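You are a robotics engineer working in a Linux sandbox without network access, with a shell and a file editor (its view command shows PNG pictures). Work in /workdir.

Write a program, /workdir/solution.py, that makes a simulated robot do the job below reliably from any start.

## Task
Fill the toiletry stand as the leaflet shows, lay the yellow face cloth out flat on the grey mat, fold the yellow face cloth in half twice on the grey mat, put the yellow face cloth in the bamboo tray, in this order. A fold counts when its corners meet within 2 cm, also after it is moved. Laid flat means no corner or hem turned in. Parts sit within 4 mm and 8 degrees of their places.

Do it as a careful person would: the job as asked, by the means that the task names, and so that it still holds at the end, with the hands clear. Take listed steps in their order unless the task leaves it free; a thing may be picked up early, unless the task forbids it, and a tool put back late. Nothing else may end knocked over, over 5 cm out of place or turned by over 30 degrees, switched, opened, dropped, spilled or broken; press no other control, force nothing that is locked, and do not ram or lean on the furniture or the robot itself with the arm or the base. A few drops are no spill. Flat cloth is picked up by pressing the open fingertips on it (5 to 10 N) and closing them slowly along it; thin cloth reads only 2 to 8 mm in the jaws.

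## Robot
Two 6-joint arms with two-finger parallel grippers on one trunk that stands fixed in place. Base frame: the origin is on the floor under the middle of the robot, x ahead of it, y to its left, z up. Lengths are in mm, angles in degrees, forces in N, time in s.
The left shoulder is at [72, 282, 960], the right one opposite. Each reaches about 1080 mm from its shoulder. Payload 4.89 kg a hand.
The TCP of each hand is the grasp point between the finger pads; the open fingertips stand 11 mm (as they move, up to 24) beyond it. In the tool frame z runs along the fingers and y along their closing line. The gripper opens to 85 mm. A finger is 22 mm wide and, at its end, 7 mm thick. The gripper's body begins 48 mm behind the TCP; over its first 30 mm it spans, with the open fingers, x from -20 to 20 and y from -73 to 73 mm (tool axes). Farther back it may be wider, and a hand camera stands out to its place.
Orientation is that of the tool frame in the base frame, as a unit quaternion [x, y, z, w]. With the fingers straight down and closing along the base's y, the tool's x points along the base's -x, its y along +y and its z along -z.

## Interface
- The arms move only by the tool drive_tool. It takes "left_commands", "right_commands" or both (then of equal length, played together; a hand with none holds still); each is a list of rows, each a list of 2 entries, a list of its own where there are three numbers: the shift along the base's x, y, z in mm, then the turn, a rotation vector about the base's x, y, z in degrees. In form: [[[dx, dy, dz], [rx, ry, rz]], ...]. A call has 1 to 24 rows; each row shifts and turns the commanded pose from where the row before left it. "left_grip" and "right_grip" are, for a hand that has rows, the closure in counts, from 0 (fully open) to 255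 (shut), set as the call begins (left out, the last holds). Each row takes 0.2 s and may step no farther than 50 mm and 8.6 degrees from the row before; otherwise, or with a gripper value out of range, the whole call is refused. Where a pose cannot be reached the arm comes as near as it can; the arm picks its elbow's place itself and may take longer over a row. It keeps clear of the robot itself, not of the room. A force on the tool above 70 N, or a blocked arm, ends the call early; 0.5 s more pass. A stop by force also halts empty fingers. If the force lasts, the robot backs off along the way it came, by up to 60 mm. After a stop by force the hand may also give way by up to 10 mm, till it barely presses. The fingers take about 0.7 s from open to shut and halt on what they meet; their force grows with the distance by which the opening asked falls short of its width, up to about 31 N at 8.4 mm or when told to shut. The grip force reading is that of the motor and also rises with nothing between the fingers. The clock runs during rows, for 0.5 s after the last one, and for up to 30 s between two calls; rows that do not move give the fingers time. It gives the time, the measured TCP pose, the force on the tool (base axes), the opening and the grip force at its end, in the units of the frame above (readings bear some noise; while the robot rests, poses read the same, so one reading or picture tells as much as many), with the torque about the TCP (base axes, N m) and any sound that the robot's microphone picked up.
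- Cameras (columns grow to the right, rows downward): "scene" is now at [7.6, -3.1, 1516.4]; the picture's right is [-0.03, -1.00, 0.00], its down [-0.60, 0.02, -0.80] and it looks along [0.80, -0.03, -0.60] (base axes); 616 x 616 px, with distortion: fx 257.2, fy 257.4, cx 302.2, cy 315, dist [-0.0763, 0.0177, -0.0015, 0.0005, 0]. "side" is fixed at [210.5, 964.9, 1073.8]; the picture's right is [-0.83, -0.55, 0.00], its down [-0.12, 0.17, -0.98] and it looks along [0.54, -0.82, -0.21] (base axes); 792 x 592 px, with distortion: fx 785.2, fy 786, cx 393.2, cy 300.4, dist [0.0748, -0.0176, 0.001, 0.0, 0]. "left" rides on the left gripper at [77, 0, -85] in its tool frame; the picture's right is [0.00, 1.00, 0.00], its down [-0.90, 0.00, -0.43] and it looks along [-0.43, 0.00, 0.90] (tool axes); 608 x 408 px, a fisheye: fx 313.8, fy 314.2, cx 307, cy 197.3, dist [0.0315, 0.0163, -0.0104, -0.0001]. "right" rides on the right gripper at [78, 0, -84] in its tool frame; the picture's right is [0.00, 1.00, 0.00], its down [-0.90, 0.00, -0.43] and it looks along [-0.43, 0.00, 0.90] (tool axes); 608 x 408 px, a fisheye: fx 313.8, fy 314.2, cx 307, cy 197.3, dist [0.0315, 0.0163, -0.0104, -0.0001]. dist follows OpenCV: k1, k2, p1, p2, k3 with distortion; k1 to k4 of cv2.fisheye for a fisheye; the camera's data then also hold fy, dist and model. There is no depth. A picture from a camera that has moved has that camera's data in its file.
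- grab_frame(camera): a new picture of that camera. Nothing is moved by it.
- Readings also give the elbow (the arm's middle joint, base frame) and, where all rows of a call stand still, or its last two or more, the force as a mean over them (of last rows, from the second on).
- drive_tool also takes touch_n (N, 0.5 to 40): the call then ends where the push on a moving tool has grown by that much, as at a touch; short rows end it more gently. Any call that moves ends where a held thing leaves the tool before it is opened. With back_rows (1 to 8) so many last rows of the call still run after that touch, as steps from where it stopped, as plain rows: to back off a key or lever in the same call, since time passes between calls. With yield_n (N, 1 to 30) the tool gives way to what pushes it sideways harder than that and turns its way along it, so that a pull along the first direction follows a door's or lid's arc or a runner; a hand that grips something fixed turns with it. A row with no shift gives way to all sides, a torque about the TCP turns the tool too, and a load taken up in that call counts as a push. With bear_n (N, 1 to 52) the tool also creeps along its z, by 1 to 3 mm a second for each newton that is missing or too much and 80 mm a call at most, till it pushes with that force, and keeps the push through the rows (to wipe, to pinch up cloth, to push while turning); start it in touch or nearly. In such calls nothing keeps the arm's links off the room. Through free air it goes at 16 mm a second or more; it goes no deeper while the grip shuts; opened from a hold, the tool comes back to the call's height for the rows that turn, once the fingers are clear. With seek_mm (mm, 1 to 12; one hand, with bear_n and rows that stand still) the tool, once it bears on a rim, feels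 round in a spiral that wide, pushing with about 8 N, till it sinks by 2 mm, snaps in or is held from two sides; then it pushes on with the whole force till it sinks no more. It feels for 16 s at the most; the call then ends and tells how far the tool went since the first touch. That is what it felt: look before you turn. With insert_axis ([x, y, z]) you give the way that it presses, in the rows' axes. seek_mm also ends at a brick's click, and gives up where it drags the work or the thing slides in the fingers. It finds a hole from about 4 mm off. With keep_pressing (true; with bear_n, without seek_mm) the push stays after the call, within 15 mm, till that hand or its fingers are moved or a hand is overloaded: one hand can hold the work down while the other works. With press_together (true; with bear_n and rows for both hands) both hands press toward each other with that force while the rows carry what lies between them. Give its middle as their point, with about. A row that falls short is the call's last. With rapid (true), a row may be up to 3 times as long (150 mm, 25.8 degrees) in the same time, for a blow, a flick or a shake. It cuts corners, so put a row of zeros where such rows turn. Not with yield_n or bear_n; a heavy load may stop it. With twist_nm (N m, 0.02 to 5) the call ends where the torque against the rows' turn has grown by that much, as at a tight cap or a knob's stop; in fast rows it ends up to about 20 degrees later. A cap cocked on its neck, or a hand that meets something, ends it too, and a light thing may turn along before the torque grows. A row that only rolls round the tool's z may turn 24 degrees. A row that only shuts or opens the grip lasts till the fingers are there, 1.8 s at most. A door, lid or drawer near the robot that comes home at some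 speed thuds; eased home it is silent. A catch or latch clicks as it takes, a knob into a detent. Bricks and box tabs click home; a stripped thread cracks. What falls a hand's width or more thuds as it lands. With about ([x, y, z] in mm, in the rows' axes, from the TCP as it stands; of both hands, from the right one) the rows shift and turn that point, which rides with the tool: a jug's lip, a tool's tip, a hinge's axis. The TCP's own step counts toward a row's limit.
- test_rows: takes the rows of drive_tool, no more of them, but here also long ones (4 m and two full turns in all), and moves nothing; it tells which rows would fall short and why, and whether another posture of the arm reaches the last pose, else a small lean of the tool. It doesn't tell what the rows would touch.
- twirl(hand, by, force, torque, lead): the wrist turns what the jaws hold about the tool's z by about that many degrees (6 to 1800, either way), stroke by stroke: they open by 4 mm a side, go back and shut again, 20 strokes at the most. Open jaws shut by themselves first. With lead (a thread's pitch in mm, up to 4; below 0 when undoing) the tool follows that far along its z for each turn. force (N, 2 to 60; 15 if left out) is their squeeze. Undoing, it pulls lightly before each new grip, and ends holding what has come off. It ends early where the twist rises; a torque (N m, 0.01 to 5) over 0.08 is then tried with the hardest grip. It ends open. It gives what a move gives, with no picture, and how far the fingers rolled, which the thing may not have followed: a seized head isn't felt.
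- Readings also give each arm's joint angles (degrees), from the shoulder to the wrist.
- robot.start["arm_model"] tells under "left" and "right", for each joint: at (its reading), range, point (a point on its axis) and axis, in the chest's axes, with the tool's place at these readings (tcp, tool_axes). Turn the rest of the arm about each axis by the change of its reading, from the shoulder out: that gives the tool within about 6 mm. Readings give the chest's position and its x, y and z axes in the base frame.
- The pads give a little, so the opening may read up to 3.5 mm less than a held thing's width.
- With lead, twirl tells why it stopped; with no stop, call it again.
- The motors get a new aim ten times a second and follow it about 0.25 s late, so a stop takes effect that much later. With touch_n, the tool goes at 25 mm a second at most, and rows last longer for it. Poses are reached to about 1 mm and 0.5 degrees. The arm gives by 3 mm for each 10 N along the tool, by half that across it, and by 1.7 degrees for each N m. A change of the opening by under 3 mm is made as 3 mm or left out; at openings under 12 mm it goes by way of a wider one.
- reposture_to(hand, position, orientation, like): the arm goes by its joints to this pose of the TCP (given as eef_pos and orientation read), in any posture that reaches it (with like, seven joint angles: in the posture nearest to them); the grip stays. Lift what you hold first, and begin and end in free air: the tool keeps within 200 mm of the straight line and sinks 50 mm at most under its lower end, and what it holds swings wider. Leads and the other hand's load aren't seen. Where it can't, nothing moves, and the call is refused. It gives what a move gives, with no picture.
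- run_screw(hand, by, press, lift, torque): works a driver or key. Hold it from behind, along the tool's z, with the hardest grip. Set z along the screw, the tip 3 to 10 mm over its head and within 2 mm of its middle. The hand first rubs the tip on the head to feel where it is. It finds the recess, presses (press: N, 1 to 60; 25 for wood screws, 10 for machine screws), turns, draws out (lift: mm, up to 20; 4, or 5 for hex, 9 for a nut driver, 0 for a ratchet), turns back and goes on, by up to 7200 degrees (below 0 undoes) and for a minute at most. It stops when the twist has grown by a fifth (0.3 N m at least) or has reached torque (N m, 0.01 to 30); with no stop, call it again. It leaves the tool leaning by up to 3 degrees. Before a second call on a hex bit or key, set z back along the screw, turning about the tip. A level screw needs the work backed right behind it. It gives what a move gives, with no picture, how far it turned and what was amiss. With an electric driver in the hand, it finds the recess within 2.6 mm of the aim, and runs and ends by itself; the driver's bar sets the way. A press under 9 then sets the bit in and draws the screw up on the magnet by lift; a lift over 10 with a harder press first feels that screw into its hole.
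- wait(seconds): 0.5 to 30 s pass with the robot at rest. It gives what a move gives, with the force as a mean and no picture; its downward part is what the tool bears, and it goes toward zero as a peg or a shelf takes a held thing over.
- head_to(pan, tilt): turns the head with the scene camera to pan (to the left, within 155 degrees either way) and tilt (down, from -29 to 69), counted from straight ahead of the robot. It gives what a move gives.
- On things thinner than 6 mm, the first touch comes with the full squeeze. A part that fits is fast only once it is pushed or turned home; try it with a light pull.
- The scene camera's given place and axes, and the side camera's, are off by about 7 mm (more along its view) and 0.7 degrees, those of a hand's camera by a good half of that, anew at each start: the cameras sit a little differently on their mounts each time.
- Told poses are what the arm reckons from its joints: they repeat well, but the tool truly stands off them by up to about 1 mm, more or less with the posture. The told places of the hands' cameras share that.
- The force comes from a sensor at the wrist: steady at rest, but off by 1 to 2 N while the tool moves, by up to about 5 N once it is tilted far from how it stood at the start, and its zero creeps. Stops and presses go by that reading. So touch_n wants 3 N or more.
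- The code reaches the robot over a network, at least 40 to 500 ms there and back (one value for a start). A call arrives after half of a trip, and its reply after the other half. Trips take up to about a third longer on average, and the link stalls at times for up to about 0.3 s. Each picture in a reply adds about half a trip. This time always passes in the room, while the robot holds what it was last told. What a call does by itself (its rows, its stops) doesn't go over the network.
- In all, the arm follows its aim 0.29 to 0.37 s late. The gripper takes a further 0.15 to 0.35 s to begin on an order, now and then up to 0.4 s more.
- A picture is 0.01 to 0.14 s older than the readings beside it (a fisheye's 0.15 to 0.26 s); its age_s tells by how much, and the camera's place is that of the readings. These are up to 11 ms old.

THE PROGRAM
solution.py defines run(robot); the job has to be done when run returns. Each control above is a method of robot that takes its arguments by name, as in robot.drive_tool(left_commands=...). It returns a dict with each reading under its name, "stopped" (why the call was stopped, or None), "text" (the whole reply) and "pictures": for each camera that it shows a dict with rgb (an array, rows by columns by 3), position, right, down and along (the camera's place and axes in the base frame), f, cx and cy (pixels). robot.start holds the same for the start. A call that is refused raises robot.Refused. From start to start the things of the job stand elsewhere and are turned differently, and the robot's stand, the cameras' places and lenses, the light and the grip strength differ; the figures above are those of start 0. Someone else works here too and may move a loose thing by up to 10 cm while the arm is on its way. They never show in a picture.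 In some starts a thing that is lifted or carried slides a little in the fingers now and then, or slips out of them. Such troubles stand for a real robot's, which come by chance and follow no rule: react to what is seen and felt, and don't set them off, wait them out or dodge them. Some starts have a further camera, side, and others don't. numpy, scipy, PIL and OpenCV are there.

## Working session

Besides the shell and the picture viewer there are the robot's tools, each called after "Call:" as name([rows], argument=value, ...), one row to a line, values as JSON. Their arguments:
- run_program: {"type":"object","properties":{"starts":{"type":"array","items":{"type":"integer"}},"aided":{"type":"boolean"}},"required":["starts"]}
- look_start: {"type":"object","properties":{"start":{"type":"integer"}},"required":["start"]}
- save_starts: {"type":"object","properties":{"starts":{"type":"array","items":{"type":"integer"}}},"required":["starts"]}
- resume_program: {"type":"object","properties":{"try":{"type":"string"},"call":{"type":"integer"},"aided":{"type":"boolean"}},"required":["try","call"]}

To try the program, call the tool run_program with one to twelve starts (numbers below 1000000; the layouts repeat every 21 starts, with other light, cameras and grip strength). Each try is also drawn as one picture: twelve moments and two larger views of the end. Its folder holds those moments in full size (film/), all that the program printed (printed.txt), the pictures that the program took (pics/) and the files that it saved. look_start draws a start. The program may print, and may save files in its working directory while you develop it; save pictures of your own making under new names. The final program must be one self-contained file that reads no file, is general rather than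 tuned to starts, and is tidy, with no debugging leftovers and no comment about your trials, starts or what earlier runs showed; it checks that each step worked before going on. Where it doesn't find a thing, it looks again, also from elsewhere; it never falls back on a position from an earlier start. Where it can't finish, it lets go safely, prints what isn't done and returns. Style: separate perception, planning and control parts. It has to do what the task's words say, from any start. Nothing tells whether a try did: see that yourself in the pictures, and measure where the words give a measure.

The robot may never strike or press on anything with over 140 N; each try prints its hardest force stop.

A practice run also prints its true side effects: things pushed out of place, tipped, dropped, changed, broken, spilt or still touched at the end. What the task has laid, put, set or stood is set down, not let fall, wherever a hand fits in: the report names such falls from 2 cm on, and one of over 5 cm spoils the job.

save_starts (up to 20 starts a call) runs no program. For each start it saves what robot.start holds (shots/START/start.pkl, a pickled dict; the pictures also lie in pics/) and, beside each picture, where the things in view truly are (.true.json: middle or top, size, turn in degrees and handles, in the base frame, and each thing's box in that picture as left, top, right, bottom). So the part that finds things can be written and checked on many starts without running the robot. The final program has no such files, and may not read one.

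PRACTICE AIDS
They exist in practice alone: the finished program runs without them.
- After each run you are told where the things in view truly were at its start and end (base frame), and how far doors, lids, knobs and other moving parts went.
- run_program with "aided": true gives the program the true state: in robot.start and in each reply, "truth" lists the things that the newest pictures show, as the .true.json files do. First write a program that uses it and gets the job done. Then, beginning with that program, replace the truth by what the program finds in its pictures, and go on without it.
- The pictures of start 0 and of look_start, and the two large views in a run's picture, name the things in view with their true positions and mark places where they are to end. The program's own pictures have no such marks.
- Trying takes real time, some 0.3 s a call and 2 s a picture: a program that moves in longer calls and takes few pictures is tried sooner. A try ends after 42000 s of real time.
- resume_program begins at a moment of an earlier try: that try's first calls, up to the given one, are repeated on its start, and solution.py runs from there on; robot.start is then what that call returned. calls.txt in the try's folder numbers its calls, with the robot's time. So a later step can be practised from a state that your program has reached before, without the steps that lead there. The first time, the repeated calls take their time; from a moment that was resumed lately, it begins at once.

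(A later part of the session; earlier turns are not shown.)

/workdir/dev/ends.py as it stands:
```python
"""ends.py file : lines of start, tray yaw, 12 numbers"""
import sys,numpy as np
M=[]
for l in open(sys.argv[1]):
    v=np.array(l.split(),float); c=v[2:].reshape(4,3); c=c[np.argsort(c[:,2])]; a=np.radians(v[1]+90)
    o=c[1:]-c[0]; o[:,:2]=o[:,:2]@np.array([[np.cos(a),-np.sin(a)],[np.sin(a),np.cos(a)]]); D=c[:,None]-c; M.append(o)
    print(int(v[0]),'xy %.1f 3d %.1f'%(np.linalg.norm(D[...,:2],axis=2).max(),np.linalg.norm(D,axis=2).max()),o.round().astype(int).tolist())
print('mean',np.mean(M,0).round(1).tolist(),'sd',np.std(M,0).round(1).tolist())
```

```bash
cd /workdir/dev; cat src/52_stand.py src/30_plan_parts.py
```

```text
class StandJob:
    """Puts the parts in the stand in the leaflet's order."""

    HAND, ATTEMPTS = "left", 10
    LOOKOUTS = ((-110, 330, 360), (0, 400, 360), (-120, 440, 250), (70, 440, 250), (70, 240, 250), (-120, 240, 250),
                (-110, 10, 375), (-30, 600, 300))

    def __init__(self, place):
        self.place, self.arms = place, place.arms
        self.area = place.region(45, 320, (540, 1000))
        self.safe_height = place.table_z + 170
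        self.stand, self.filled, self.loose = None, [], {}
        self.held = None

    def run(self):
        self.search(LEAFLET_ORDER)
        for part in LEAFLET_ORDER:
            if not any(self.transfer(part) for _ in range(self.ATTEMPTS)):
                raise Trouble(f"the {part.name} does not get into the stand")
            self.filled.append(part)
            del self.loose[part]
        self.arms.travel({self.HAND: parking_pose(self.HAND)}, self.safe_height)

    def others(self, part):
        return ([body for other, body in self.loose.items() if other is not part]
                + [seated(other, self.stand) for other in self.filled])

    def view_from(self, pose, opening=FULL_OPENING):
        self.arms.travel({self.HAND: pose}, self.safe_height, opening)
        return self.arms.look(self.HAND)

    def search(self, parts):
        """Look over the table, from as many places as it takes to find the stand and these parts."""
        stand, matches = None, {}
        for count, lookout in enumerate(self.LOOKOUTS, 1):
            view = self.view_from(self.place.above_mat(*lookout))
            stand = stand or find_stand(view, self.area, self.filled)
            for part in parts:
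                body, quality = find_part(view, part, self.area, stand)
                if body and quality > matches.get(part, 0):
                    self.loose[part], matches[part] = body, quality
            if stand and len(matches) == len(parts) and count >= 2:
                self.stand = stand
                return
        raise Trouble("not to be seen: " + ", ".join(["the stand"] * (not stand)
                                                     + [f"the {p.name}" for p in parts if p not in matches]))

    def plan(self, body):
        return plan_transfer(self.HAND, body, seated(body.part, self.stand), self.others(body.part), self.stand)

    def inspect(self, part):
        """Look at a part and its neighbours from above it. Gives the part, or None if it is not there."""
        if part not in self.loose:
            self.search([part])
        place = self.loose[part].middle
        view = self.view_from(self.plan(standing(part, place, self.place.table_z)).grasp.up(115))
        for other, body in list(self.loose.items()):
            if norm(body.middle - place) < 200:
                near = Rect(body.middle[:2], 0.0, np.array([270.0, 270.0]), self.place.level_at(body.middle))
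                seen, quality = find_part(view, other, near, self.stand)
                if seen and (other is part or quality > SURE_MATCH):
                    self.loose[other] = seen
                elif other is part:
                    del self.loose[part]
                    return None
        return self.loose[part]

    def stand_up(self, body):
        """Take a part that lies or leans, and set it down on the mat, upright if the hand can turn it so far."""
        spot = self.place.above_mat(-50, 40, 0).pos
        grasp, opening, goal = plan_righting(self.HAND, body, spot, self.others(body.part), self.stand)
        self.arms.travel({self.HAND: grasp.up(60)}, self.safe_height, opening)
        self.arms.go(self.HAND, grasp, step=5, touch_n=6, settle=1)
        self.arms.set_opening([self.HAND], 0)
        if self.holds(body.part) and not self.arms.travel({self.HAND: goal.up(35)}, self.safe_height + 20):
            self.arms.go(self.HAND, goal.up(-15), step=3, touch_n=4)
            self.loose[body.part] = body.carried(grasp, goal)
        self.let_go(body.part)

    def transfer(self, part):
        """One attempt to get a part into its place. Says whether it is there."""
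        body = self.inspect(part)
        if body is None:
            return False
        if body.tilt > UPRIGHT:
            self.stand_up(body)
            return False
        if norm(body.foot - seated(part, self.stand).foot) < 3:
            return True
        transfer = self.plan(body)
        inserted = self.take(body, transfer) and self.carry(transfer) and self.insert(transfer.place_yaw)
        if self.held and not inserted:
            self.put_back(body, transfer.grasp.yaw)
        self.let_go(part)
        if inserted and self.is_seated(part):
            return True
        del self.loose[part]
        return False

    def holds(self, part):
        narrowest = min(radius for _, radius in part.profile + part.cap)
        return 2 * narrowest - 6 < self.arms.opening(self.HAND) < 2 * part.radius + 4

    def take(self, body, transfer):
        """Grasp the part. Says whether it is between the fingers."""
        view = self.view_from(transfer.grasp.up(60), transfer.opening)
        seen = find_again(view, body, self.others(body.part))
        if seen is None or norm(seen.foot - body.foot) > 8:
            return False
        grasp = transfer.grasp.moved(seen.foot - body.foot)
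        if self.arms.go(self.HAND, grasp.up(55), grasp, step=5, touch_n=8, settle=1):
            return False
        self.arms.set_opening([self.HAND], 0)
        self.held = seen if self.holds(body.part) else None
        return self.held is not None

    def move_held(self, foot, yaw, **options):
        """Take the held part's foot to a place. Says whether the part is still held."""
        if self.held:
            before = self.arms.pose(self.HAND)
            self.arms.go(self.HAND, placing_pose(before, self.held, foot, yaw), **options)
            self.held = self.held.carried(before, self.arms.pose(self.HAND)) if self.holds(self.held.part) else None
        return self.held is not None

    def move_and_watch(self, foot, yaw, **options):
        """move_held through free air, then look how the part sits.
        Gives the view, or None if the part is lost, held up on the way or has slid down in the fingers."""
        if not self.move_held(foot, yaw, step=22, settle=2, **options):
            return None
        view = self.arms.look(self.HAND)
        seen = find_in_hand(view, self.held)
        self.held = seen or self.held
        return view if seen and norm(seen.foot[:2] - foot[:2]) < 12 and seen.foot[2] > foot[2] - 12 else None

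    def carry(self, transfer):
        """Bring the held part just over its place, and find the stand anew from there. Says whether that worked."""
        part, yaw = self.held.part, transfer.place_yaw
        goal = seated(part, self.stand)
        lifted, brink, over = plan_part_way(self.arms.pose(self.HAND), self.held, goal, yaw, self.others(part), self.stand)
        if not (self.move_and_watch(lifted, transfer.grasp.yaw) and self.move_and_watch(brink, yaw, touch_n=4)):
            return False
        for foot in (over, goal.foot + UP * (part.sinks + 20)):
            view = self.move_and_watch(foot, yaw, touch_n=4)
            if view is None:
                return False
            stand, fit = fit_stand(view, self.stand, self.filled, [self.held], goal.foot[:2])
            if fit < GOOD_FIT:
                return False
        self.stand = stand
        return True

    def insert(self, yaw):
        """Lower the part into its hole; where it lands on the rim, try a little to the side. Says whether it sank in."""
        part = self.held.part
        seat = seated(part, self.stand).foot
        for offset in tap_offsets():
            goal = seat + at_height(offset, 0)
            for _ in range(2):
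                self.move_held(goal + UP * (part.sinks + 6), yaw, settle=1)
            if not self.move_held(goal - 8 * UP, yaw, step=2.5, touch_n=4):
                return False
            if self.held.foot[2] > seat[2] + 3:
                before = self.arms.pose(self.HAND)
                self.arms.bear([self.HAND], 10, rows=8, yield_n=2)
                self.held = self.held.carried(before, self.arms.pose(self.HAND))
            if self.held.foot[2] < seat[2] + part.sinks / 2:
                self.move_held(at_height(self.held.foot, seat[2] - 8), yaw, step=2.5, touch_n=4)
                return True
            if not self.move_and_watch(at_height(self.held.foot, seat[2] + part.sinks + 20), yaw):
                return False
        return False

    def put_back(self, origin, yaw):
        """Set the held part down where it stood, allowing for its hanging lower than is thought."""
        pose = self.arms.pose(self.HAND)
        halts = (self.held.foot, pose.yaw), (origin.foot, yaw)
        height = carry_height(pose, self.held, halts, self.others(origin.part), self.stand) + origin.part.height / 2
        self.move_held(at_height(self.held.foot, height), pose.yaw, step=22)
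        self.move_held(at_height(origin.foot, height), yaw, step=22, settle=1)
        self.move_held(origin.foot - 10 * UP, yaw, step=5, touch_n=4)

    def let_go(self, part):
        """Open the fingers a little and rise clear."""
        self.arms.set_opening([self.HAND], max(release_opening(part), self.arms.opening(self.HAND)))
        self.held, pose = None, self.arms.pose(self.HAND)
        self.arms.go(self.HAND, pose.up(40), pose.at(at_height(pose.pos, max(self.safe_height, pose.pos[2] + 40))),
                     step=25, settle=2)

    def is_seated(self, part):
        view = self.arms.look(self.HAND)
        self.stand, _ = fit_stand(view, self.stand, self.filled + [part], (), seated(part, self.stand).foot[:2])
        in_front = [body for body in self.others(part) if body.part.hole < part.hole]
        return find_seated(view, part, self.stand, in_front) is not None


# ======================================================================================================
# Planning
# ======================================================================================================

def hand_spheres(pose, opening):
    """Spheres that cover the fingers, the gripper and its camera: their middles and their radii."""
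    half = opening / 2
    paired = [(0, half + 3, tip_length(opening) - 10, 11), (0, half + 8, -10, 14), (0, half + 14, -35, 20),
              (0, 53, -63, 22), (0, 25, -68, 22)]
    spheres = np.array(paired + [(x, -y, z, radius) for x, y, z, radius in paired]
                       + [(0, 0, -105, 42), (0, 0, -150, 45), (83, 0, -98, 28), (-50, 0, -120, 28)])
    return pose.to_base(spheres[:, :3]), spheres[:, 3]


def clearance(pose, opening, bodies, boxes=()):
    """The narrowest gap between the hand and bodies, or boxes that are given by their tops."""
    middles, radii = hand_spheres(pose, opening)
    distances = [body.distance_to(middles) for body in bodies]
    distances += [np.hypot(np.maximum(box.outside_by(middles), 0), np.maximum(middles[:, 2] - box.z, 0))
                  for box in boxes]
    return min([np.inf] + [float((distance - radii).min()) for distance in distances])


def yaws_closing_along(direction, liked):
    """The yaws at which the fingers close along a direction, the nearest to the liked one first."""
    return sorted(wrap(bearing(direction) - 90, 180) + np.array([-180, 0, 180]), key=lambda yaw: abs(yaw - liked))


def walls_of(tray):
    return [Rect(tray.to_base(normal * (tray.size - TRAY_WALL) / 2), tray.yaw,
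                 np.where(normal, TRAY_WALL, tray.size), tray.z) for normal in SQUARE_NORMALS]


# ------------------------------------------------------------------------------------------------------
# Taking and placing the parts
# ------------------------------------------------------------------------------------------------------

AMPLE_CLEARANCE = 14.0
CARRY_MARGIN = 24.0


@dataclass(frozen=True)
class Transfer:
    """How a part gets to its place: the hand's pose and opening as it takes it, and its yaw as it lets go."""
    grasp: Pose
    opening: float
    place_yaw: float


def grasp_pose(body, yaw, lean):
    """The pose that takes an upright part, leaning about the closing line only."""
    part = body.part
    pose = Pose(body.foot + UP * (part.tip_height + 11 * np.sin(np.radians(abs(lean)))), yaw, lean * heading(yaw))
    along, tips = pose.axes[:, 2], tip_length(2 * part.radius)
    return pose.moved(at_height(along * min(tips, part.height / 5), 0) - along * tips)


def release_opening(part):
    return 2 * part.radius + 14


def placing_pose(pose, body, foot, yaw):
    """The pose in which a hand that holds the body has its foot at a place, after turning it about the vertical."""
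    turn = heading(yaw - pose.yaw)
    turned = Pose(pose.pos, yaw, pose.lean[0] * turn + pose.lean[1] * left_of(turn))
    return turned.moved(foot - body.carried(pose, turned).foot)


def plan_transfer(hand, body, goal, others, stand):
    """The way to take a part and to set it in its place that best keeps the hand clear of all else."""
    def best(place, lean, openings, boxes):
        """(merit, pose, opening) of the best grasp of a part at a place."""
        options = []
        for turn, opening in product(range(-105, 106, 15), openings):
            pose = grasp_pose(place, bearing(outward_from(hand, place.foot)) + turn, lean)
            if wrist_span(hand, pose.up(100)) < LONGEST_SPAN - 5:
                gap = min(clearance(pose, opening, others, boxes), AMPLE_CLEARANCE)
                options.append((gap - 0.06 * abs(turn) - 0.25 * (openings[0] - opening), pose, opening))
        return max(options, key=lambda option: option[0], default=None)

    openings = [min(FULL_OPENING, 2 * body.part.radius + spare) for spare in (26, 14)]
    transfers = []
    for lean in range(0, 41, 4):
        take, place = best(body, lean, openings, [stand]), best(goal, lean, [release_opening(body.part)], [])
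        if take and place:
            transfers.append((take[0] + place[0] - 0.2 * lean, Transfer(take[1], take[2], place[1].yaw)))
    if not transfers:
        raise Trouble(f"the {body.part.name} is out of reach")
    return max(transfers, key=lambda option: option[0])[1]


def fallen_grasps(hand, body, toward_top, opening, table_z):
    """Poses within reach that take a lying or leaning part across its middle, and how awkward they are."""
    tips = tip_length(2 * body.part.radius)
    for yaw, lean, roll in product(yaws_closing_along(left_of(toward_top), 0), range(-30, 51, 10), (0, -12, 12, -22, 22)):
        pose = Pose(body.middle, yaw, -lean * toward_top).turned(Rotation.from_rotvec(roll * body.axis, degrees=True))
        pose = pose.moved((10 - tips) * pose.axes[:, 2])
        lowest = pose.to_base(list(product((-11, 11), (-opening / 2 - 5, opening / 2 + 5), [tips])))[:, 2].min()
        pose = pose.up(max(0, table_z + 1 - lowest))
        if yaw_is_possible(hand, pose.pos, pose.yaw) and wrist_span(hand, pose.up(60)) < LONGEST_SPAN:
            yield pose, 0.4 * abs(roll) + 0.1 * abs(lean)


def plan_righting(hand, body, spot, others, stand):
    """How to take a part that is not upright and to set it down at a free spot: upright if the hand can turn it
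    so far, else on its side with its foot away from the robot. Gives the grasp, the opening and the last pose."""
    opening, options = min(FULL_OPENING, 2 * body.part.radius + 22), []
    table = Rect(spot[:2], 0.0, np.array([2000.0, 2000.0]), stand.z - STAND_HEIGHT - 4)
    toward_top = -outward_from(hand, body.foot) if body.tilt > UPSIDE_DOWN else unit(body.axis[:2])
    hinge, outward = at_height(-left_of(toward_top), 0), outward_from(hand, spot)
    for grasp, awkwardness in fallen_grasps(hand, body, toward_top, opening, stand.z - STAND_HEIGHT):
        merit = min(clearance(grasp, opening, others, [stand, table]), 4) * 3 - awkwardness
        for tilt, turn in product((0, 90), range(-180, 180, 30)):
            pose = grasp.turned(Rotation.from_rotvec(turn * UP, degrees=True)
                                * Rotation.from_rotvec((body.tilt - tilt) * hinge, degrees=True))
            held = body.carried(grasp, pose)
            pose = pose.moved(spot - at_height(held.middle, held.solids[0][:, 2].min()))
            if (norm(pose.lean) < 62 and yaw_is_possible(hand, spot, pose.yaw)
                    and wrist_span(hand, pose.up(150)) < LONGEST_SPAN
                    and clearance(pose, opening, others, [stand, table]) > 2):
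                worth = -40 - 10 * held.axis[:2] @ outward if tilt else (pose.lean @ outward - 2 * norm(pose.lean)) / 10
                options.append((merit + worth - abs(turn) / 60, grasp, pose))
    if not options:
        raise Trouble(f"the {body.part.name} has fallen where the hand cannot take it")
    _, grasp, pose = max(options, key=lambda option: option[0])
    return grasp, opening, pose


def carry_height(pose, body, halts, others, stand):
    """How high the foot of a held part has to be for it and the hand to pass all else. A halt is a place and a yaw."""
    radius = body.part.radius
    poses = [placing_pose(pose, body, at_height(place, stand.z + CARRY_MARGIN), yaw) for place, yaw in halts]
    poses = [a.toward(b, share) for a, b in zip(poses, poses[1:]) for share in np.linspace(0, 1, 25)]
    feet = np.array([body.carried(pose, step).foot[:2] for step in poses])
    tops = [other.top for other in others
            if norm(feet - other.middle[:2], axis=1).min() < radius + other.part.radius + 18
            or min(clearance(step, 2 * radius, [other]) for step in poses) < 8]
    return max([stand.z] + tops) + CARRY_MARGIN


def plan_part_way(pose, body, goal, yaw, others, stand):
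    """Where a carried part's foot halts: lifted, just over the stand's side, and over the goal.
    It comes in square to the stand, so that it need not go over the parts in there. A part that slides down
    on the way is seen at the second halt, before it can push the stand far."""
    side = np.copysign(STAND_SIZE[1] / 2 + body.part.radius - 8, stand.to_local(body.foot)[1])
    places = np.array([body.foot[:2], goal.foot[:2] + side * stand.axes[1], goal.foot[:2]])
    return at_height(places, carry_height(pose, body, zip(places, (pose.yaw, yaw, yaw)), others, stand))


def tap_offsets():
    """Where to try a part on its hole, the likeliest first."""
    rings = [radius * heading(np.arange(count) * 360 / count + turn)
             for radius, count, turn in ((1.7, 4, 0), (2.6, 4, 45), (3.6, 8, 0))]
    return np.concatenate([[[0, 0]], *rings])
```

Call:
run_program(starts=[112,113,114,115,116,117,118,119,120,121,122,123])

```text
start 112: the program ran to its end; ended at 1049 s after 449 calls; force stops 0; side effects: none; picture: runs/080_start112/film.png
truly, at the start (base frame, mm): toiletry stand middle [804.0, 232.0, 751.0], turned -90.0 degrees; footed soap dish middle [676.0, 327.0, 756.0], turned -68.0 degrees; shampoo bottle middle [663.0, 450.0, 782.0], turned -62.0 degrees; shower gel bottle middle [953.0, 510.0, 782.0], turned 20.0 degrees; lotion bottle middle [804.0, 388.0, 782.0], turned 113.0 degrees; tooth mug middle [955.0, 427.0, 777.0], turned -175.0 degrees; round guest soap middle [981.0, 315.0, 750.0], turned 171.0 degrees; yellow face cloth middle [974.0, -349.0, 759.0], its own corners [[1036.0, -261.0, 743.0], [1017.0, -404.0, 743.0], [976.0, -454.0, 743.0], [857.0, -269.0, 748.0]], 35% lying open; grey mat top [785.0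, 0.0, 743.0], turned -90.0 degrees; bamboo tray top [713.0, -356.0, 746.0], turned -87.0 degrees; bamboo tray middle [713.0, -356.0, 753.0], turned -87.0 degrees
truly, at the end (base frame, mm): toiletry stand middle [804.0, 232.0, 751.0], turned -90.0 degrees; footed soap dish middle [689.0, 233.0, 762.0], turned -46.0 degrees; shampoo bottle middle [756.0, 232.0, 788.0], turned -84.0 degrees; shower gel bottle middle [809.0, 231.0, 788.0], turned 1.0 degrees; lotion bottle middle [863.0, 231.0, 788.0], turned 102.0 degrees; tooth mug middle [926.0, 231.0, 783.0], turned -142.0 degrees; round guest soap middle [691.0, 232.0, 782.0], turned 131.0 degrees; yellow face cloth middle [711.0, -354.0, 761.0], its own corners [[645.0, -430.0, 760.0], [650.0, -420.0, 755.0], [648.0, -421.0, 749.0], [642.0, -413.0, 771.0]], 27% lying open; grey mat top [785.0, 0.0, 743.0], turned -90.0 degrees; bamboo tray top [713.0, -356.0, 746.0], turned -87.0 degrees; bamboo tray middle [713.0, -356.0, 753.0], turned -87.0 degrees
Done: the stand is filled, and the folded cloth lies in the tray.

start 113: the program ran to its end; ended at 574 s after 269 calls; force stops 0; side effects: none; picture: runs/080_start113/film.png
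truly, at the start (base frame, mm): toiletry stand middle [794.0, 246.0, 751.0], turned -86.0 degrees; footed soap dish middle [729.0, 392.0, 756.0], turned -69.0 degrees; shampoo bottle middle [835.0, 382.0, 782.0], turned -71.0 degrees; shower gel bottle middle [783.0, 554.0, 782.0], turned 116.0 degrees; lotion bottle middle [964.0, 499.0, 782.0], turned -131.0 degrees; tooth mug middle [930.0, 384.0, 777.0], turned 142.0 degrees; round guest soap middle [721.0, 489.0, 750.0], turned 74.0 degrees; yellow face cloth middle [1015.0, -328.0, 759.0], its own corners [[1077.0, -238.0, 743.0], [1065.0, -377.0, 743.0], [1033.0, -431.0, 743.0], [897.0, -248.0, 748.0]], 36% lying open; grey mat top [785.0, 0.0, 743.0], turned -90.0 degrees; bamboo tray top [715.0, -333.0, 746.0], turned -88.0 degrees; bamboo tray middle [715.0, -333.0, 753.0], turned -88.0 degrees
truly, at the end (base frame, mm): toiletry stand middle [794.0, 246.0, 751.0], turned -86.0 degrees; footed soap dish middle [679.0, 237.0, 762.0], turned -84.0 degrees; shampoo bottle middle [744.0, 242.0, 788.0], turned -83.0 degrees; shower gel bottle middle [799.0, 245.0, 788.0], turned 92.0 degrees; lotion bottle middle [854.0, 249.0, 788.0], turned -147.0 degrees; tooth mug middle [916.0, 252.0, 783.0], turned 134.0 degrees; round guest soap middle [680.0, 237.0, 782.0], turned 53.0 degrees; yellow face cloth middle [712.0, -333.0, 758.0], its own corners [[652.0, -400.0, 775.0], [648.0, -410.0, 760.0], [652.0, -410.0, 755.0], [646.0, -397.0, 750.0]], 27% lying open; grey mat top [785.0, 0.0, 743.0], turned -90.0 degrees; bamboo tray top [715.0, -333.0, 746.0], turned -88.0 degrees; bamboo tray middle [715.0, -333.0, 753.0], turned -88.0 degrees
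Done: the stand is filled, and the folded cloth lies in the tray.

start 114: the program ran to its end; ended at 410 s after 193 calls; force stops 0; side effects: none; picture: runs/080_start114/film.png
truly, at the start (base frame, mm): toiletry stand middle [790.0, 154.0, 751.0], turned -95.0 degrees; footed soap dish middle [728.0, 443.0, 756.0], turned -119.0 degrees; shampoo bottle middle [641.0, 448.0, 782.0], turned -120.0 degrees; shower gel bottle middle [859.0, 279.0, 782.0], turned -11.0 degrees; lotion bottle middle [641.0, 253.0, 782.0], turned 53.0 degrees; tooth mug middle [933.0, 283.0, 777.0], turned -36.0 degrees; round guest soap middle [739.0, 309.0, 750.0], turned -74.0 degrees; yellow face cloth middle [1011.0, -400.0, 758.0], its own corners [[1074.0, -308.0, 743.0], [1048.0, -457.0, 744.0], [1012.0, -501.0, 743.0], [903.0, -314.0, 747.0]], 35% lying open; grey mat top [785.0, -100.0, 743.0], turned -90.0 degrees; bamboo tray top [699.0, -460.0, 746.0], turned -91.0 degrees; bamboo tray middle [699.0, -460.0, 753.0], turned -91.0 degrees
truly, at the end (base frame, mm): toiletry stand middle [791.0, 154.0, 751.0], turned -95.0 degrees; footed soap dish middle [728.0, 443.0, 756.0], turned -119.0 degrees; shampoo bottle middle [641.0, 448.0, 782.0], turned -120.0 degrees; shower gel bottle middle [859.0, 279.0, 782.0], turned -11.0 degrees; lotion bottle middle [641.0, 253.0, 782.0], turned 53.0 degrees; tooth mug middle [912.0, 144.0, 784.0], turned -46.0 degrees; round guest soap middle [739.0, 309.0, 750.0], turned -74.0 degrees; yellow face cloth middle [1011.0, -400.0, 758.0], its own corners [[1074.0, -308.0, 743.0], [1048.0, -457.0, 744.0], [1012.0, -501.0, 743.0], [903.0, -314.0, 747.0]], 35% lying open; grey mat top [785.0, -100.0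, 743.0], turned -90.0 degrees; bamboo tray top [699.0, -460.0, 746.0], turned -91.0 degrees; bamboo tray middle [699.0, -460.0, 753.0], turned -91.0 degrees
Stopped: the lotion bottle does not get into the stand. Not done: fill the toiletry stand; lay the cloth flat, fold it twice and put it in the tray.

start 115: the program ran to its end; ended at 752 s after 330 calls; force stops 0; side effects: none; picture: runs/080_start115/film.png
truly, at the start (base frame, mm): toiletry stand middle [834.0, 301.0, 751.0], turned -88.0 degrees; footed soap dish middle [617.0, 399.0, 756.0], turned 17.0 degrees; shampoo bottle middle [825.0, 409.0, 782.0], turned 129.0 degrees; shower gel bottle middle [736.0, 623.0, 782.0], turned 5.0 degrees; lotion bottle middle [884.0, 529.0, 782.0], turned -26.0 degrees; tooth mug middle [942.0, 435.0, 777.0], turned -64.0 degrees; round guest soap middle [640.0, 488.0, 750.0], turned -126.0 degrees; yellow face cloth middle [1009.0, -288.0, 760.0], its own corners [[1074.0, -199.0, 743.0], [1060.0, -339.0, 743.0], [1027.0, -392.0, 743.0], [892.0, -208.0, 748.0]], 35% lying open; grey mat top [785.0, 50.0, 743.0], turned -90.0 degrees; bamboo tray top [715.0, -251.0, 746.0], turned -94.0 degrees; bamboo tray middle [715.0, -251.0, 753.0], turned -94.0 degrees
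truly, at the end (base frame, mm): toiletry stand middle [834.0, 301.0, 751.0], turned -88.0 degrees; footed soap dish middle [719.0, 298.0, 762.0], turned 9.0 degrees; shampoo bottle middle [785.0, 300.0, 788.0], turned 121.0 degrees; shower gel bottle middle [839.0, 302.0, 788.0], turned -20.0 degrees; lotion bottle middle [894.0, 304.0, 788.0], turned -42.0 degrees; tooth mug middle [955.0, 306.0, 783.0], turned -72.0 degrees; round guest soap middle [720.0, 298.0, 782.0], turned -145.0 degrees; yellow face cloth middle [713.0, -257.0, 758.0], its own corners [[635.0, -315.0, 759.0], [640.0, -307.0, 771.0], [637.0, -314.0, 749.0], [639.0, -319.0, 755.0]], 27% lying open; grey mat top [785.0, 50.0, 743.0], turned -90.0 degrees; bamboo tray top [715.0, -251.0, 746.0], turned -94.0 degrees
Done: the stand is filled, and the folded cloth lies in the tray.

start 116: the program ran to its end; ended at 589 s after 293 calls; force stops 0; side effects: none; picture: runs/080_start116/film.png
truly, at the start (base frame, mm): toiletry stand middle [841.0, 236.0, 751.0], turned -91.0 degrees; footed soap dish middle [823.0, 554.0, 756.0], turned -127.0 degrees; shampoo bottle middle [978.0, 445.0, 782.0], turned 73.0 degrees; shower gel bottle middle [631.0, 358.0, 782.0], turned -128.0 degrees; lotion bottle middle [802.0, 311.0, 782.0], turned 77.0 degrees; tooth mug middle [793.0, 409.0, 777.0], turned -134.0 degrees; round guest soap middle [946.0, 362.0, 750.0], turned -151.0 degrees; yellow face cloth middle [983.0, -288.0, 760.0], its own corners [[1027.0, -190.0, 743.0], [1036.0, -332.0, 743.0], [1013.0, -389.0, 743.0], [862.0, -219.0, 747.0]], 34% lying open; grey mat top [785.0, 0.0, 743.0], turned -90.0 degrees; bamboo tray top [711.0, -346.0, 746.0], turned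 -99.0 degrees; bamboo tray middle [711.0, -346.0, 753.0], turned -99.0 degrees
truly, at the end (base frame, mm): toiletry stand middle [841.0, 236.0, 751.0], turned -91.0 degrees; footed soap dish middle [725.0, 238.0, 762.0], turned -151.0 degrees; shampoo bottle middle [792.0, 237.0, 788.0], turned 59.0 degrees; shower gel bottle middle [847.0, 236.0, 788.0], turned -135.0 degrees; lotion bottle middle [901.0, 235.0, 788.0], turned 133.0 degrees; tooth mug middle [962.0, 235.0, 783.0], turned -130.0 degrees; round guest soap middle [726.0, 239.0, 782.0], turned -162.0 degrees; yellow face cloth middle [708.0, -345.0, 758.0], its own corners [[629.0, -391.0, 766.0], [628.0, -405.0, 760.0], [631.0, -406.0, 754.0], [630.0, -393.0, 749.0]], 27% lying open; grey mat top [785.0, 0.0, 743.0], turned -90.0 degrees; bamboo tray top [711.0, -346.0, 746.0], turned -99.0 degrees; bamboo tray middle [711.0, -346.0, 753.0], turned -99.0 degrees
Done: the stand is filled, and the folded cloth lies in the tray.

start 117: the program ran to its end; ended at 1348 s after 557 calls; force stops 0; side effects: none; picture: runs/080_start117/film.png
truly, at the start (base frame, mm): toiletry stand middle [844.0, 271.0, 751.0], turned -87.0 degrees; footed soap dish middle [622.0, 362.0, 756.0], turned -157.0 degrees; shampoo bottle middle [849.0, 511.0, 782.0], turned -83.0 degrees; shower gel bottle middle [719.0, 388.0, 782.0], turned 169.0 degrees; lotion bottle middle [787.0, 391.0, 782.0], turned -61.0 degrees; tooth mug middle [667.0, 462.0, 777.0], turned 98.0 degrees; round guest soap middle [874.0, 375.0, 750.0], turned -109.0 degrees; yellow face cloth middle [1027.0, -274.0, 758.0], its own corners [[1089.0, -184.0, 743.0], [1075.0, -328.0, 743.0], [1038.0, -378.0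, 743.0], [910.0, -193.0, 748.0]], 36% lying open; grey mat top [785.0, 0.0, 743.0], turned -90.0 degrees; bamboo tray top [733.0, -352.0, 746.0], turned -93.0 degrees; bamboo tray middle [733.0, -352.0, 753.0], turned -93.0 degrees
truly, at the end (base frame, mm): toiletry stand middle [844.0, 265.0, 751.0], turned -85.0 degrees; footed soap dish middle [730.0, 254.0, 762.0], turned -165.0 degrees; shampoo bottle middle [797.0, 261.0, 788.0], turned -87.0 degrees; shower gel bottle middle [850.0, 265.0, 788.0], turned 163.0 degrees; lotion bottle middle [904.0, 271.0, 788.0], turned -67.0 degrees; tooth mug middle [965.0, 277.0, 783.0], turned 88.0 degrees; round guest soap middle [731.0, 254.0, 782.0], turned -118.0 degrees; yellow face cloth middle [727.0, -351.0, 758.0], its own corners [[656.0, -410.0, 771.0], [654.0, -408.0, 750.0], [657.0, -421.0, 754.0], [656.0, -420.0, 760.0]], 28% lying open; grey mat top [785.0, 0.0, 743.0], turned -90.0 degrees; bamboo tray top [733.0, -352.0, 746.0], turned -93.0 degrees; bamboo tray middle [733.0, -352.0, 753.0], turned -93.0 degrees
Done: the stand is filled, and the folded cloth lies in the tray.

start 118: the program ran to its end; ended at 1291 s after 561 calls; force stops 0; side effects: none; picture: runs/080_start118/film.png
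truly, at the start (base frame, mm): toiletry stand middle [792.0, 290.0, 751.0], turned -90.0 degrees; footed soap dish middle [688.0, 591.0, 756.0], turned 78.0 degrees; shampoo bottle middle [865.0, 470.0, 782.0], turned 87.0 degrees; shower gel bottle middle [760.0, 409.0, 782.0], turned 111.0 degrees; lotion bottle middle [802.0, 493.0, 782.0], turned -149.0 degrees; tooth mug middle [835.0, 572.0, 777.0], turned -87.0 degrees; round guest soap middle [947.0, 445.0, 750.0], turned 18.0 degrees; yellow face cloth middle [988.0, -304.0, 759.0], its own corners [[1043.0, -212.0, 743.0], [1039.0, -354.0, 743.0], [1006.0, -409.0, 743.0], [867.0, -231.0, 748.0]], 36% lying open; grey mat top [785.0, 50.0, 743.0], turned -90.0 degrees; bamboo tray top [715.0, -256.0, 746.0], turned -88.0 degrees; bamboo tray middle [715.0, -256.0, 753.0], turned -88.0 degrees
truly, at the end (base frame, mm): toiletry stand middle [792.0, 290.0, 751.0], turned -90.0 degrees; footed soap dish middle [677.0, 290.0, 762.0], turned 52.0 degrees; shampoo bottle middle [743.0, 290.0, 788.0], turned 72.0 degrees; shower gel bottle middle [798.0, 291.0, 788.0], turned 102.0 degrees; lotion bottle middle [852.0, 291.0, 788.0], turned -164.0 degrees; tooth mug middle [913.0, 290.0, 783.0], turned -110.0 degrees; round guest soap middle [677.0, 290.0, 782.0], turned 3.0 degrees; yellow face cloth middle [713.0, -255.0, 758.0], its own corners [[647.0, -317.0, 769.0], [647.0, -330.0, 760.0], [647.0, -328.0, 754.0], [642.0, -315.0, 750.0]], 27% lying open; grey mat top [785.0, 50.0, 743.0], turned -90.0 degrees; bamboo tray top [715.0, -257.0, 746.0], turned -88.0 degrees
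Done: the stand is filled, and the folded cloth lies in the tray.

start 119: the program ran to its end; ended at 702 s after 288 calls; force stops 0; side effects: none; picture: runs/080_start119/film.png
truly, at the start (base frame, mm): toiletry stand middle [777.0, 167.0, 751.0], turned -86.0 degrees; footed soap dish middle [842.0, 298.0, 756.0], turned 88.0 degrees; shampoo bottle middle [748.0, 343.0, 782.0], turned -15.0 degrees; shower gel bottle middle [809.0, 414.0, 782.0], turned -46.0 degrees; lotion bottle middle [739.0, 440.0, 782.0], turned 87.0 degrees; tooth mug middle [679.0, 335.0, 777.0], turned 31.0 degrees; round guest soap middle [912.0, 289.0, 750.0], turned 84.0 degrees; yellow face cloth middle [1024.0, -378.0, 760.0], its own corners [[1072.0, -285.0, 743.0], [1077.0, -424.0, 743.0], [1046.0, -481.0, 743.0], [904.0, -308.0, 748.0]], 35% lying open; grey mat top [785.0, -100.0, 743.0], turned -90.0 degrees; bamboo tray top [712.0, -460.0, 746.0], turned -83.0 degrees; bamboo tray middle [712.0, -460.0, 753.0], turned -83.0 degrees
truly, at the end (base frame, mm): toiletry stand middle [777.0, 167.0, 751.0], turned -86.0 degrees; footed soap dish middle [662.0, 160.0, 762.0], turned 81.0 degrees; shampoo bottle middle [727.0, 165.0, 788.0], turned -30.0 degrees; shower gel bottle middle [782.0, 168.0, 788.0], turned -60.0 degrees; lotion bottle middle [837.0, 171.0, 788.0], turned 67.0 degrees; tooth mug middle [899.0, 175.0, 783.0], turned 22.0 degrees; round guest soap middle [662.0, 160.0, 782.0], turned 69.0 degrees; yellow face cloth middle [713.0, -462.0, 758.0], its own corners [[651.0, -529.0, 769.0], [652.0, -541.0, 760.0], [656.0, -543.0, 754.0], [652.0, -527.0, 749.0]], 27% lying open; grey mat top [785.0, -100.0, 743.0], turned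 -90.0 degrees; bamboo tray top [712.0, -460.0, 746.0], turned -83.0 degrees; bamboo tray middle [712.0, -460.0, 753.0], turned -83.0 degrees
Done: the stand is filled, and the folded cloth lies in the tray.

start 120: the program ran to its end; ended at 955 s after 409 calls; force stops 0; side effects: none; picture: runs/080_start120/film.png
truly, at the start (base frame, mm): toiletry stand middle [873.0, 244.0, 751.0], turned -90.0 degrees; footed soap dish middle [758.0, 502.0, 756.0], turned 142.0 degrees; shampoo bottle middle [910.0, 487.0, 782.0], turned 56.0 degrees; shower gel bottle middle [682.0, 381.0, 782.0], turned -19.0 degrees; lotion bottle middle [677.0, 554.0, 782.0], turned -95.0 degrees; tooth mug middle [906.0, 370.0, 777.0], turned 147.0 degrees; round guest soap middle [779.0, 353.0, 750.0], turned -93.0 degrees; yellow face cloth middle [1048.0, -373.0, 759.0], its own corners [[1128.0, -300.0, 743.0], [1085.0, -432.0, 743.0], [1044.0, -479.0, 743.0], [950.0, -271.0, 748.0]], 36% lying open; grey mat top [835.0, 0.0, 743.0], turned -90.0 degrees; bamboo tray top [767.0, -359.0, 746.0], turned -81.0 degrees; bamboo tray middle [767.0, -359.0, 753.0], turned -81.0 degrees
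truly, at the end (base frame, mm): toiletry stand middle [873.0, 244.0, 751.0], turned -90.0 degrees; footed soap dish middle [758.0, 243.0, 762.0], turned 121.0 degrees; shampoo bottle middle [824.0, 243.0, 788.0], turned 39.0 degrees; shower gel bottle middle [878.0, 244.0, 788.0], turned -28.0 degrees; lotion bottle middle [933.0, 243.0, 788.0], turned -118.0 degrees; tooth mug middle [994.0, 243.0, 783.0], turned 140.0 degrees; round guest soap middle [759.0, 244.0, 782.0], turned -102.0 degrees; yellow face cloth middle [765.0, -356.0, 758.0], its own corners [[711.0, -427.0, 768.0], [712.0, -440.0, 759.0], [712.0, -438.0, 754.0], [707.0, -427.0, 749.0]], 27% lying open; grey mat top [835.0, 0.0, 743.0], turned -90.0 degrees; bamboo tray top [767.0, -359.0, 746.0], turned -81.0 degrees
Done: the stand is filled, and the folded cloth lies in the tray.

start 121: the program ran to its end; ended at 1305 s after 576 calls; force stops 0; side effects: none; picture: runs/080_start121/film.png
truly, at the start (base frame, mm): toiletry stand middle [829.0, 240.0, 751.0], turned -92.0 degrees; footed soap dish middle [664.0, 357.0, 756.0], turned -79.0 degrees; shampoo bottle middle [744.0, 400.0, 782.0], turned -69.0 degrees; shower gel bottle middle [671.0, 482.0, 782.0], turned -145.0 degrees; lotion bottle middle [748.0, 334.0, 782.0], turned -99.0 degrees; tooth mug middle [940.0, 330.0, 777.0], turned -12.0 degrees; round guest soap middle [846.0, 348.0, 750.0], turned 95.0 degrees; yellow face cloth middle [995.0, -306.0, 761.0], its own corners [[1086.0, -242.0, 743.0], [1024.0, -367.0, 743.0], [983.0, -409.0, 745.0], [909.0, -193.0, 748.0]], 36% lying open; grey mat top [785.0, 0.0, 743.0], turned -90.0 degrees; bamboo tray top [723.0, -348.0, 746.0], turned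 -99.0 degrees; bamboo tray middle [723.0, -348.0, 753.0], turned -99.0 degrees
truly, at the end (base frame, mm): toiletry stand middle [829.0, 240.0, 751.0], turned -92.0 degrees; footed soap dish middle [714.0, 245.0, 762.0], turned -89.0 degrees; shampoo bottle middle [780.0, 243.0, 788.0], turned -81.0 degrees; shower gel bottle middle [834.0, 241.0, 788.0], turned -165.0 degrees; lotion bottle middle [888.0, 238.0, 788.0], turned -58.0 degrees; tooth mug middle [950.0, 235.0, 783.0], turned -17.0 degrees; round guest soap middle [714.0, 245.0, 782.0], turned 86.0 degrees; yellow face cloth middle [721.0, -348.0, 758.0], its own corners [[643.0, -406.0, 762.0], [643.0, -407.0, 756.0], [645.0, -404.0, 750.0], [642.0, -391.0, 769.0]], 27% lying open; grey mat top [785.0, 0.0, 743.0], turned -90.0 degrees; bamboo tray top [723.0, -348.0, 746.0], turned -99.0 degrees; bamboo tray middle [723.0, -348.0, 753.0], turned -99.0 degrees
Done: the stand is filled, and the folded cloth lies in the tray.

start 122: the program ran to its end; ended at 1006 s after 393 calls; force stops 0; side effects: none; picture: runs/080_start122/film.png
truly, at the start (base frame, mm): toiletry stand middle [813.0, 345.0, 751.0], turned -86.0 degrees; footed soap dish middle [761.0, 461.0, 756.0], turned -29.0 degrees; shampoo bottle middle [964.0, 541.0, 782.0], turned 26.0 degrees; shower gel bottle middle [642.0, 513.0, 782.0], turned 42.0 degrees; lotion bottle middle [874.0, 561.0, 782.0], turned -125.0 degrees; tooth mug middle [944.0, 459.0, 777.0], turned 31.0 degrees; round guest soap middle [700.0, 587.0, 750.0], turned 26.0 degrees; yellow face cloth middle [995.0, -182.0, 759.0], its own corners [[1064.0, -95.0, 743.0], [1036.0, -237.0, 743.0], [998.0, -285.0, 743.0],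 [892.0, -87.0, 748.0]], 35% lying open; grey mat top [785.0, 100.0, 743.0], turned -90.0 degrees; bamboo tray top [729.0, -253.0, 746.0], turned -89.0 degrees; bamboo tray middle [729.0, -253.0, 753.0], turned -89.0 degrees
truly, at the end (base frame, mm): toiletry stand middle [813.0, 345.0, 751.0], turned -86.0 degrees; footed soap dish middle [698.0, 339.0, 762.0], turned -39.0 degrees; shampoo bottle middle [763.0, 343.0, 788.0], turned 11.0 degrees; shower gel bottle middle [818.0, 346.0, 788.0], turned 28.0 degrees; lotion bottle middle [871.0, 349.0, 788.0], turned -139.0 degrees; tooth mug middle [934.0, 353.0, 783.0], turned 9.0 degrees; round guest soap middle [698.0, 339.0, 782.0], turned 6.0 degrees; yellow face cloth middle [726.0, -251.0, 758.0], its own corners [[661.0, -314.0, 769.0], [660.0, -326.0, 761.0], [660.0, -324.0, 755.0], [659.0, -311.0, 749.0]], 26% lying open; grey mat top [785.0, 100.0, 743.0], turned -90.0 degrees; bamboo tray top [729.0, -253.0, 746.0], turned -89.0 degrees
Done: the stand is filled, and the folded cloth lies in the tray.

start 123: the program ran to its end; ended at 643 s after 279 calls; force stops 0; side effects: none; picture: runs/080_start123/film.png
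truly, at the start (base frame, mm): toiletry stand middle [781.0, 240.0, 751.0], turned -92.0 degrees; footed soap dish middle [872.0, 550.0, 756.0], turned 164.0 degrees; shampoo bottle middle [742.0, 471.0, 782.0], turned -96.0 degrees; shower gel bottle middle [821.0, 321.0, 782.0], turned 25.0 degrees; lotion bottle middle [794.0, 411.0, 782.0], turned -176.0 degrees; tooth mug middle [906.0, 384.0, 777.0], turned 86.0 degrees; round guest soap middle [708.0, 346.0, 750.0], turned 131.0 degrees; yellow face cloth middle [977.0, -346.0, 758.0], its own corners [[1054.0, -269.0, 743.0], [1008.0, -408.0, 743.0], [958.0, -449.0, 743.0], [880.0, -239.0, 748.0]], 36% lying open; grey mat top [785.0, 0.0, 743.0], turned -90.0 degrees; bamboo tray top [724.0, -328.0, 746.0], turned -94.0 degrees; bamboo tray middle [724.0, -328.0, 753.0], turned -94.0 degrees
truly, at the end (base frame, mm): toiletry stand middle [781.0, 240.0, 751.0], turned -92.0 degrees; footed soap dish middle [666.0, 244.0, 762.0], turned 142.0 degrees; shampoo bottle middle [732.0, 242.0, 788.0], turned -116.0 degrees; shower gel bottle middle [786.0, 240.0, 788.0], turned 49.0 degrees; lotion bottle middle [841.0, 238.0, 788.0], turned 176.0 degrees; tooth mug middle [903.0, 235.0, 783.0], turned 76.0 degrees; round guest soap middle [666.0, 245.0, 782.0], turned 118.0 degrees; yellow face cloth middle [720.0, -325.0, 758.0], its own corners [[655.0, -385.0, 777.0], [652.0, -397.0, 760.0], [653.0, -394.0, 754.0], [648.0, -382.0, 750.0]], 27% lying open; grey mat top [785.0, 0.0, 743.0], turned -90.0 degrees; bamboo tray top [724.0, -328.0, 746.0], turned -94.0 degrees; bamboo tray middle [724.0, -328.0, 753.0], turned -94.0 degrees
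Done: the stand is filled, and the folded cloth lies in the tray.
```

```bash
cd /workdir/dev; cp ../solution.py final_080.py; cat > e080.txt <<'EOF'
112 -87 645 -430 760 650 -420 755 648 -421 749 642 -413 771
113 -88 652 -400 775 648 -410 760 652 -410 755 646 -397 750
115 -94 635 -315 759 640 -307 771 637 -314 749 639 -319 755
116 -99 629 -391 766 628 -405 760 631 -406 754 630 -393 749
117 -93 656 -410 771 654 -408 750 657 -421 754 656 -420 760
118 -88 647 -317 769 647 -330 760 647 -328 754 642 -315 750
119 -83 651 -529 769 652 -541 760 656 -543 754 652 -527 749
120 -81 711 -427 768 712 -440 759 712 -438 754 707 -427 749
121 -99 643 -406 762 643 -407 756 645 -404 750 642 -391 769
122 -89 661 -314 769 660 -326 761 660 -324 755 659 -311 749
123 -94 655 -385 777 652 -397 760 653 -394 754 648 -382 750
EOF
python3 ends.py e080.txt; ls ../runs/080_start114 ../runs/080_start114/pics; cut -c1-170 ../runs/080_start114/calls.txt | sed -n 50,110p
```

```text
112 xy 17.3 3d 24.2 [[2, 1, 6], [-3, -9, 11], [-6, 8, 22]]
113 xy 14.3 3d 25.9 [[6, -13, 5], [2, -13, 10], [6, -3, 25]]
115 xy 12.0 3d 23.3 [[2, -5, 6], [-2, -1, 10], [3, 7, 22]]
116 xy 15.1 3d 19.3 [[3, -13, 5], [0, -12, 11], [-1, 2, 17]]
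117 xy 13.3 3d 21.2 [[4, -13, 4], [3, -12, 10], [2, -2, 21]]
118 xy 15.8 3d 19.7 [[5, -13, 4], [4, -15, 10], [5, -2, 19]]
119 xy 16.5 3d 21.1 [[2, -16, 5], [-2, -14, 11], [-1, -2, 20]]
120 xy 13.9 3d 19.4 [[3, -12, 5], [3, -14, 10], [4, -1, 19]]
121 xy 16.0 3d 23.2 [[-2, -3, 6], [-2, -2, 12], [-5, 12, 19]]
122 xy 15.0 3d 20.3 [[1, -13, 6], [1, -15, 12], [2, -3, 20]]
123 xy 15.5 3d 28.1 [[6, -12, 4], [5, -15, 10], [7, -3, 27]]
mean [[2.9, -10.2, 5.1], [0.8, -11.1, 10.6], [1.4, 1.3, 21.0]] sd [[2.0, 5.1, 0.8], [2.7, 4.7, 0.8], [4.0, 5.2, 2.8]]
../runs/080_start114:
calls.txt
film
film.png
pics
printed.txt
solution.py

../runs/080_start114/pics:
000_left.json
000_left.png
000_right.json
000_right.png
000_scene.json
000_scene.png
000_side.json
000_side.png
004_left.json
004_left.png
006_left.json
006_left.png
009_left.json
009_left.png
011_left.json
011_left.png
015_left.json
015_left.png
017_left.json
017_left.png
020_left.json
020_left.png
026_right.json
026_right.png
028_right.json
028_right.png
031_right.json
031_right.png
034_right.json
034_right.png
036_right.json
036_right.png
039_right.json
039_right.png
045_left.json
045_left.png
047_left.json
047_left.png
050_left.json
050_left.png
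053_left.json
053_left.png
055_left.json
055_left.png
058_left.json
058_left.png
061_left.json
061_left.png
063_left.json
063_left.png
068_left.json
068_left.png
071_left.json
071_left.png
073_left.json
073_left.png
076_left.json
076_left.png
084_left.json
084_left.png
087_left.json
087_left.png
089_left.json
089_left.png
092_left.json
092_left.png
094_left.json
094_left.png
097_left.json
097_left.png
099_left.json
099_left.png
101_left.json
101_left.png
104_left.json
104_left.png
106_left.json
106_left.png
108_left.json
108_left.png
111_left.json
111_left.png
113_left.json
113_left.png
115_left.json
115_left.png
118_left.json
118_left.png
120_left.json
120_left.png
122_left.json
122_left.png
125_left.json
125_left.png
127_left.json
127_left.png
129_left.json
129_left.png
132_left.json
132_left.png
134_left.json
134_left.png
136_left.json
136_left.png
139_left.json
139_left.png
141_left.json
141_left.png
143_left.json
143_left.png
145_left.json
145_left.png
148_left.json
148_left.png
150_left.json
150_left.png
152_left.json
152_left.png
155_left.json
155_left.png
157_left.json
157_left.png
159_left.json
159_left.png
161_left.json
161_left.png
164_left.json
164_left.png
166_left.json
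166_left.png
168_left.json
168_left.png
170_left.json
170_left.png
173_left.json
173_left.png
175_left.json
175_left.png
177_left.json
177_left.png
179_left.json
179_left.png
182_left.json
182_left.png
184_left.json
184_left.png
186_left.json
186_left.png
188_left.json
188_left.png
190_left.json
190_left.png
193_left.json
193_left.png
195_left.json
195_left.png
197_left.json
197_left.png
199_left.json
199_left.png
202_left.json
202_left.png
204_left.json
204_left.png
206_left.json
206_left.png
208_left.json
208_left.png
210_left.json
210_left.png
213_left.json
213_left.png
215_left.json
215_left.png
217_left.json
217_left.png
219_left.json
219_left.png
221_left.json
221_left.png
224_left.json
224_left.png
226_left.json
226_left.png
228_left.json
228_left.png
230_left.json
230_left.png
50 118.4 s drive_tool
51 118.9 s grab_frame
52 124.2 s drive_tool
53 124.6 s grab_frame
54 128.5 s drive_tool
55 129.0 s grab_frame
56 131.0 s drive_tool
57 131.4 s grab_frame
58 133.2 s drive_tool
59 134.6 s drive_tool
60 137.7 s drive_tool
61 139.3 s drive_tool
62 140.9 s drive_tool
63 143.6 s drive_tool
64 144.0 s grab_frame
65 148.3 s drive_tool
66 148.7 s grab_frame
67 153.0 s drive_tool
68 153.4 s grab_frame
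69 156.3 s drive_tool
70 156.7 s grab_frame
71 160.1 s drive_tool
72 160.5 s grab_frame
73 164.7 s drive_tool
74 165.1 s grab_frame
75 168.7 s drive_tool
76 169.2 s grab_frame
77 172.3 s drive_tool
78 172.7 s grab_frame
79 176.1 s drive_tool
80 176.5 s grab_frame
81 180.8 s drive_tool
82 181.2 s grab_frame
83 184.1 s drive_tool
84 184.5 s grab_frame
85 188.1 s drive_tool
86 188.5 s grab_frame
87 192.8 s drive_tool
88 193.2 s grab_frame
89 197.0 s drive_tool
90 197.3 s grab_frame
91 200.6 s drive_tool
92 201.0 s grab_frame
93 204.3 s drive_tool
94 204.7 s grab_frame
95 209.1 s drive_tool
96 209.5 s grab_frame
97 212.4 s drive_tool
98 212.9 s grab_frame
99 216.7 s drive_tool
100 217.1 s grab_frame
101 221.4 s drive_tool
102 221.8 s grab_frame
103 225.6 s drive_tool
104 226.0 s grab_frame
105 229.3 s drive_tool
106 229.7 s grab_frame
107 233.2 s drive_tool
108 233.6 s grab_frame
109 237.9 s drive_tool
110 238.3 s grab_frame
```

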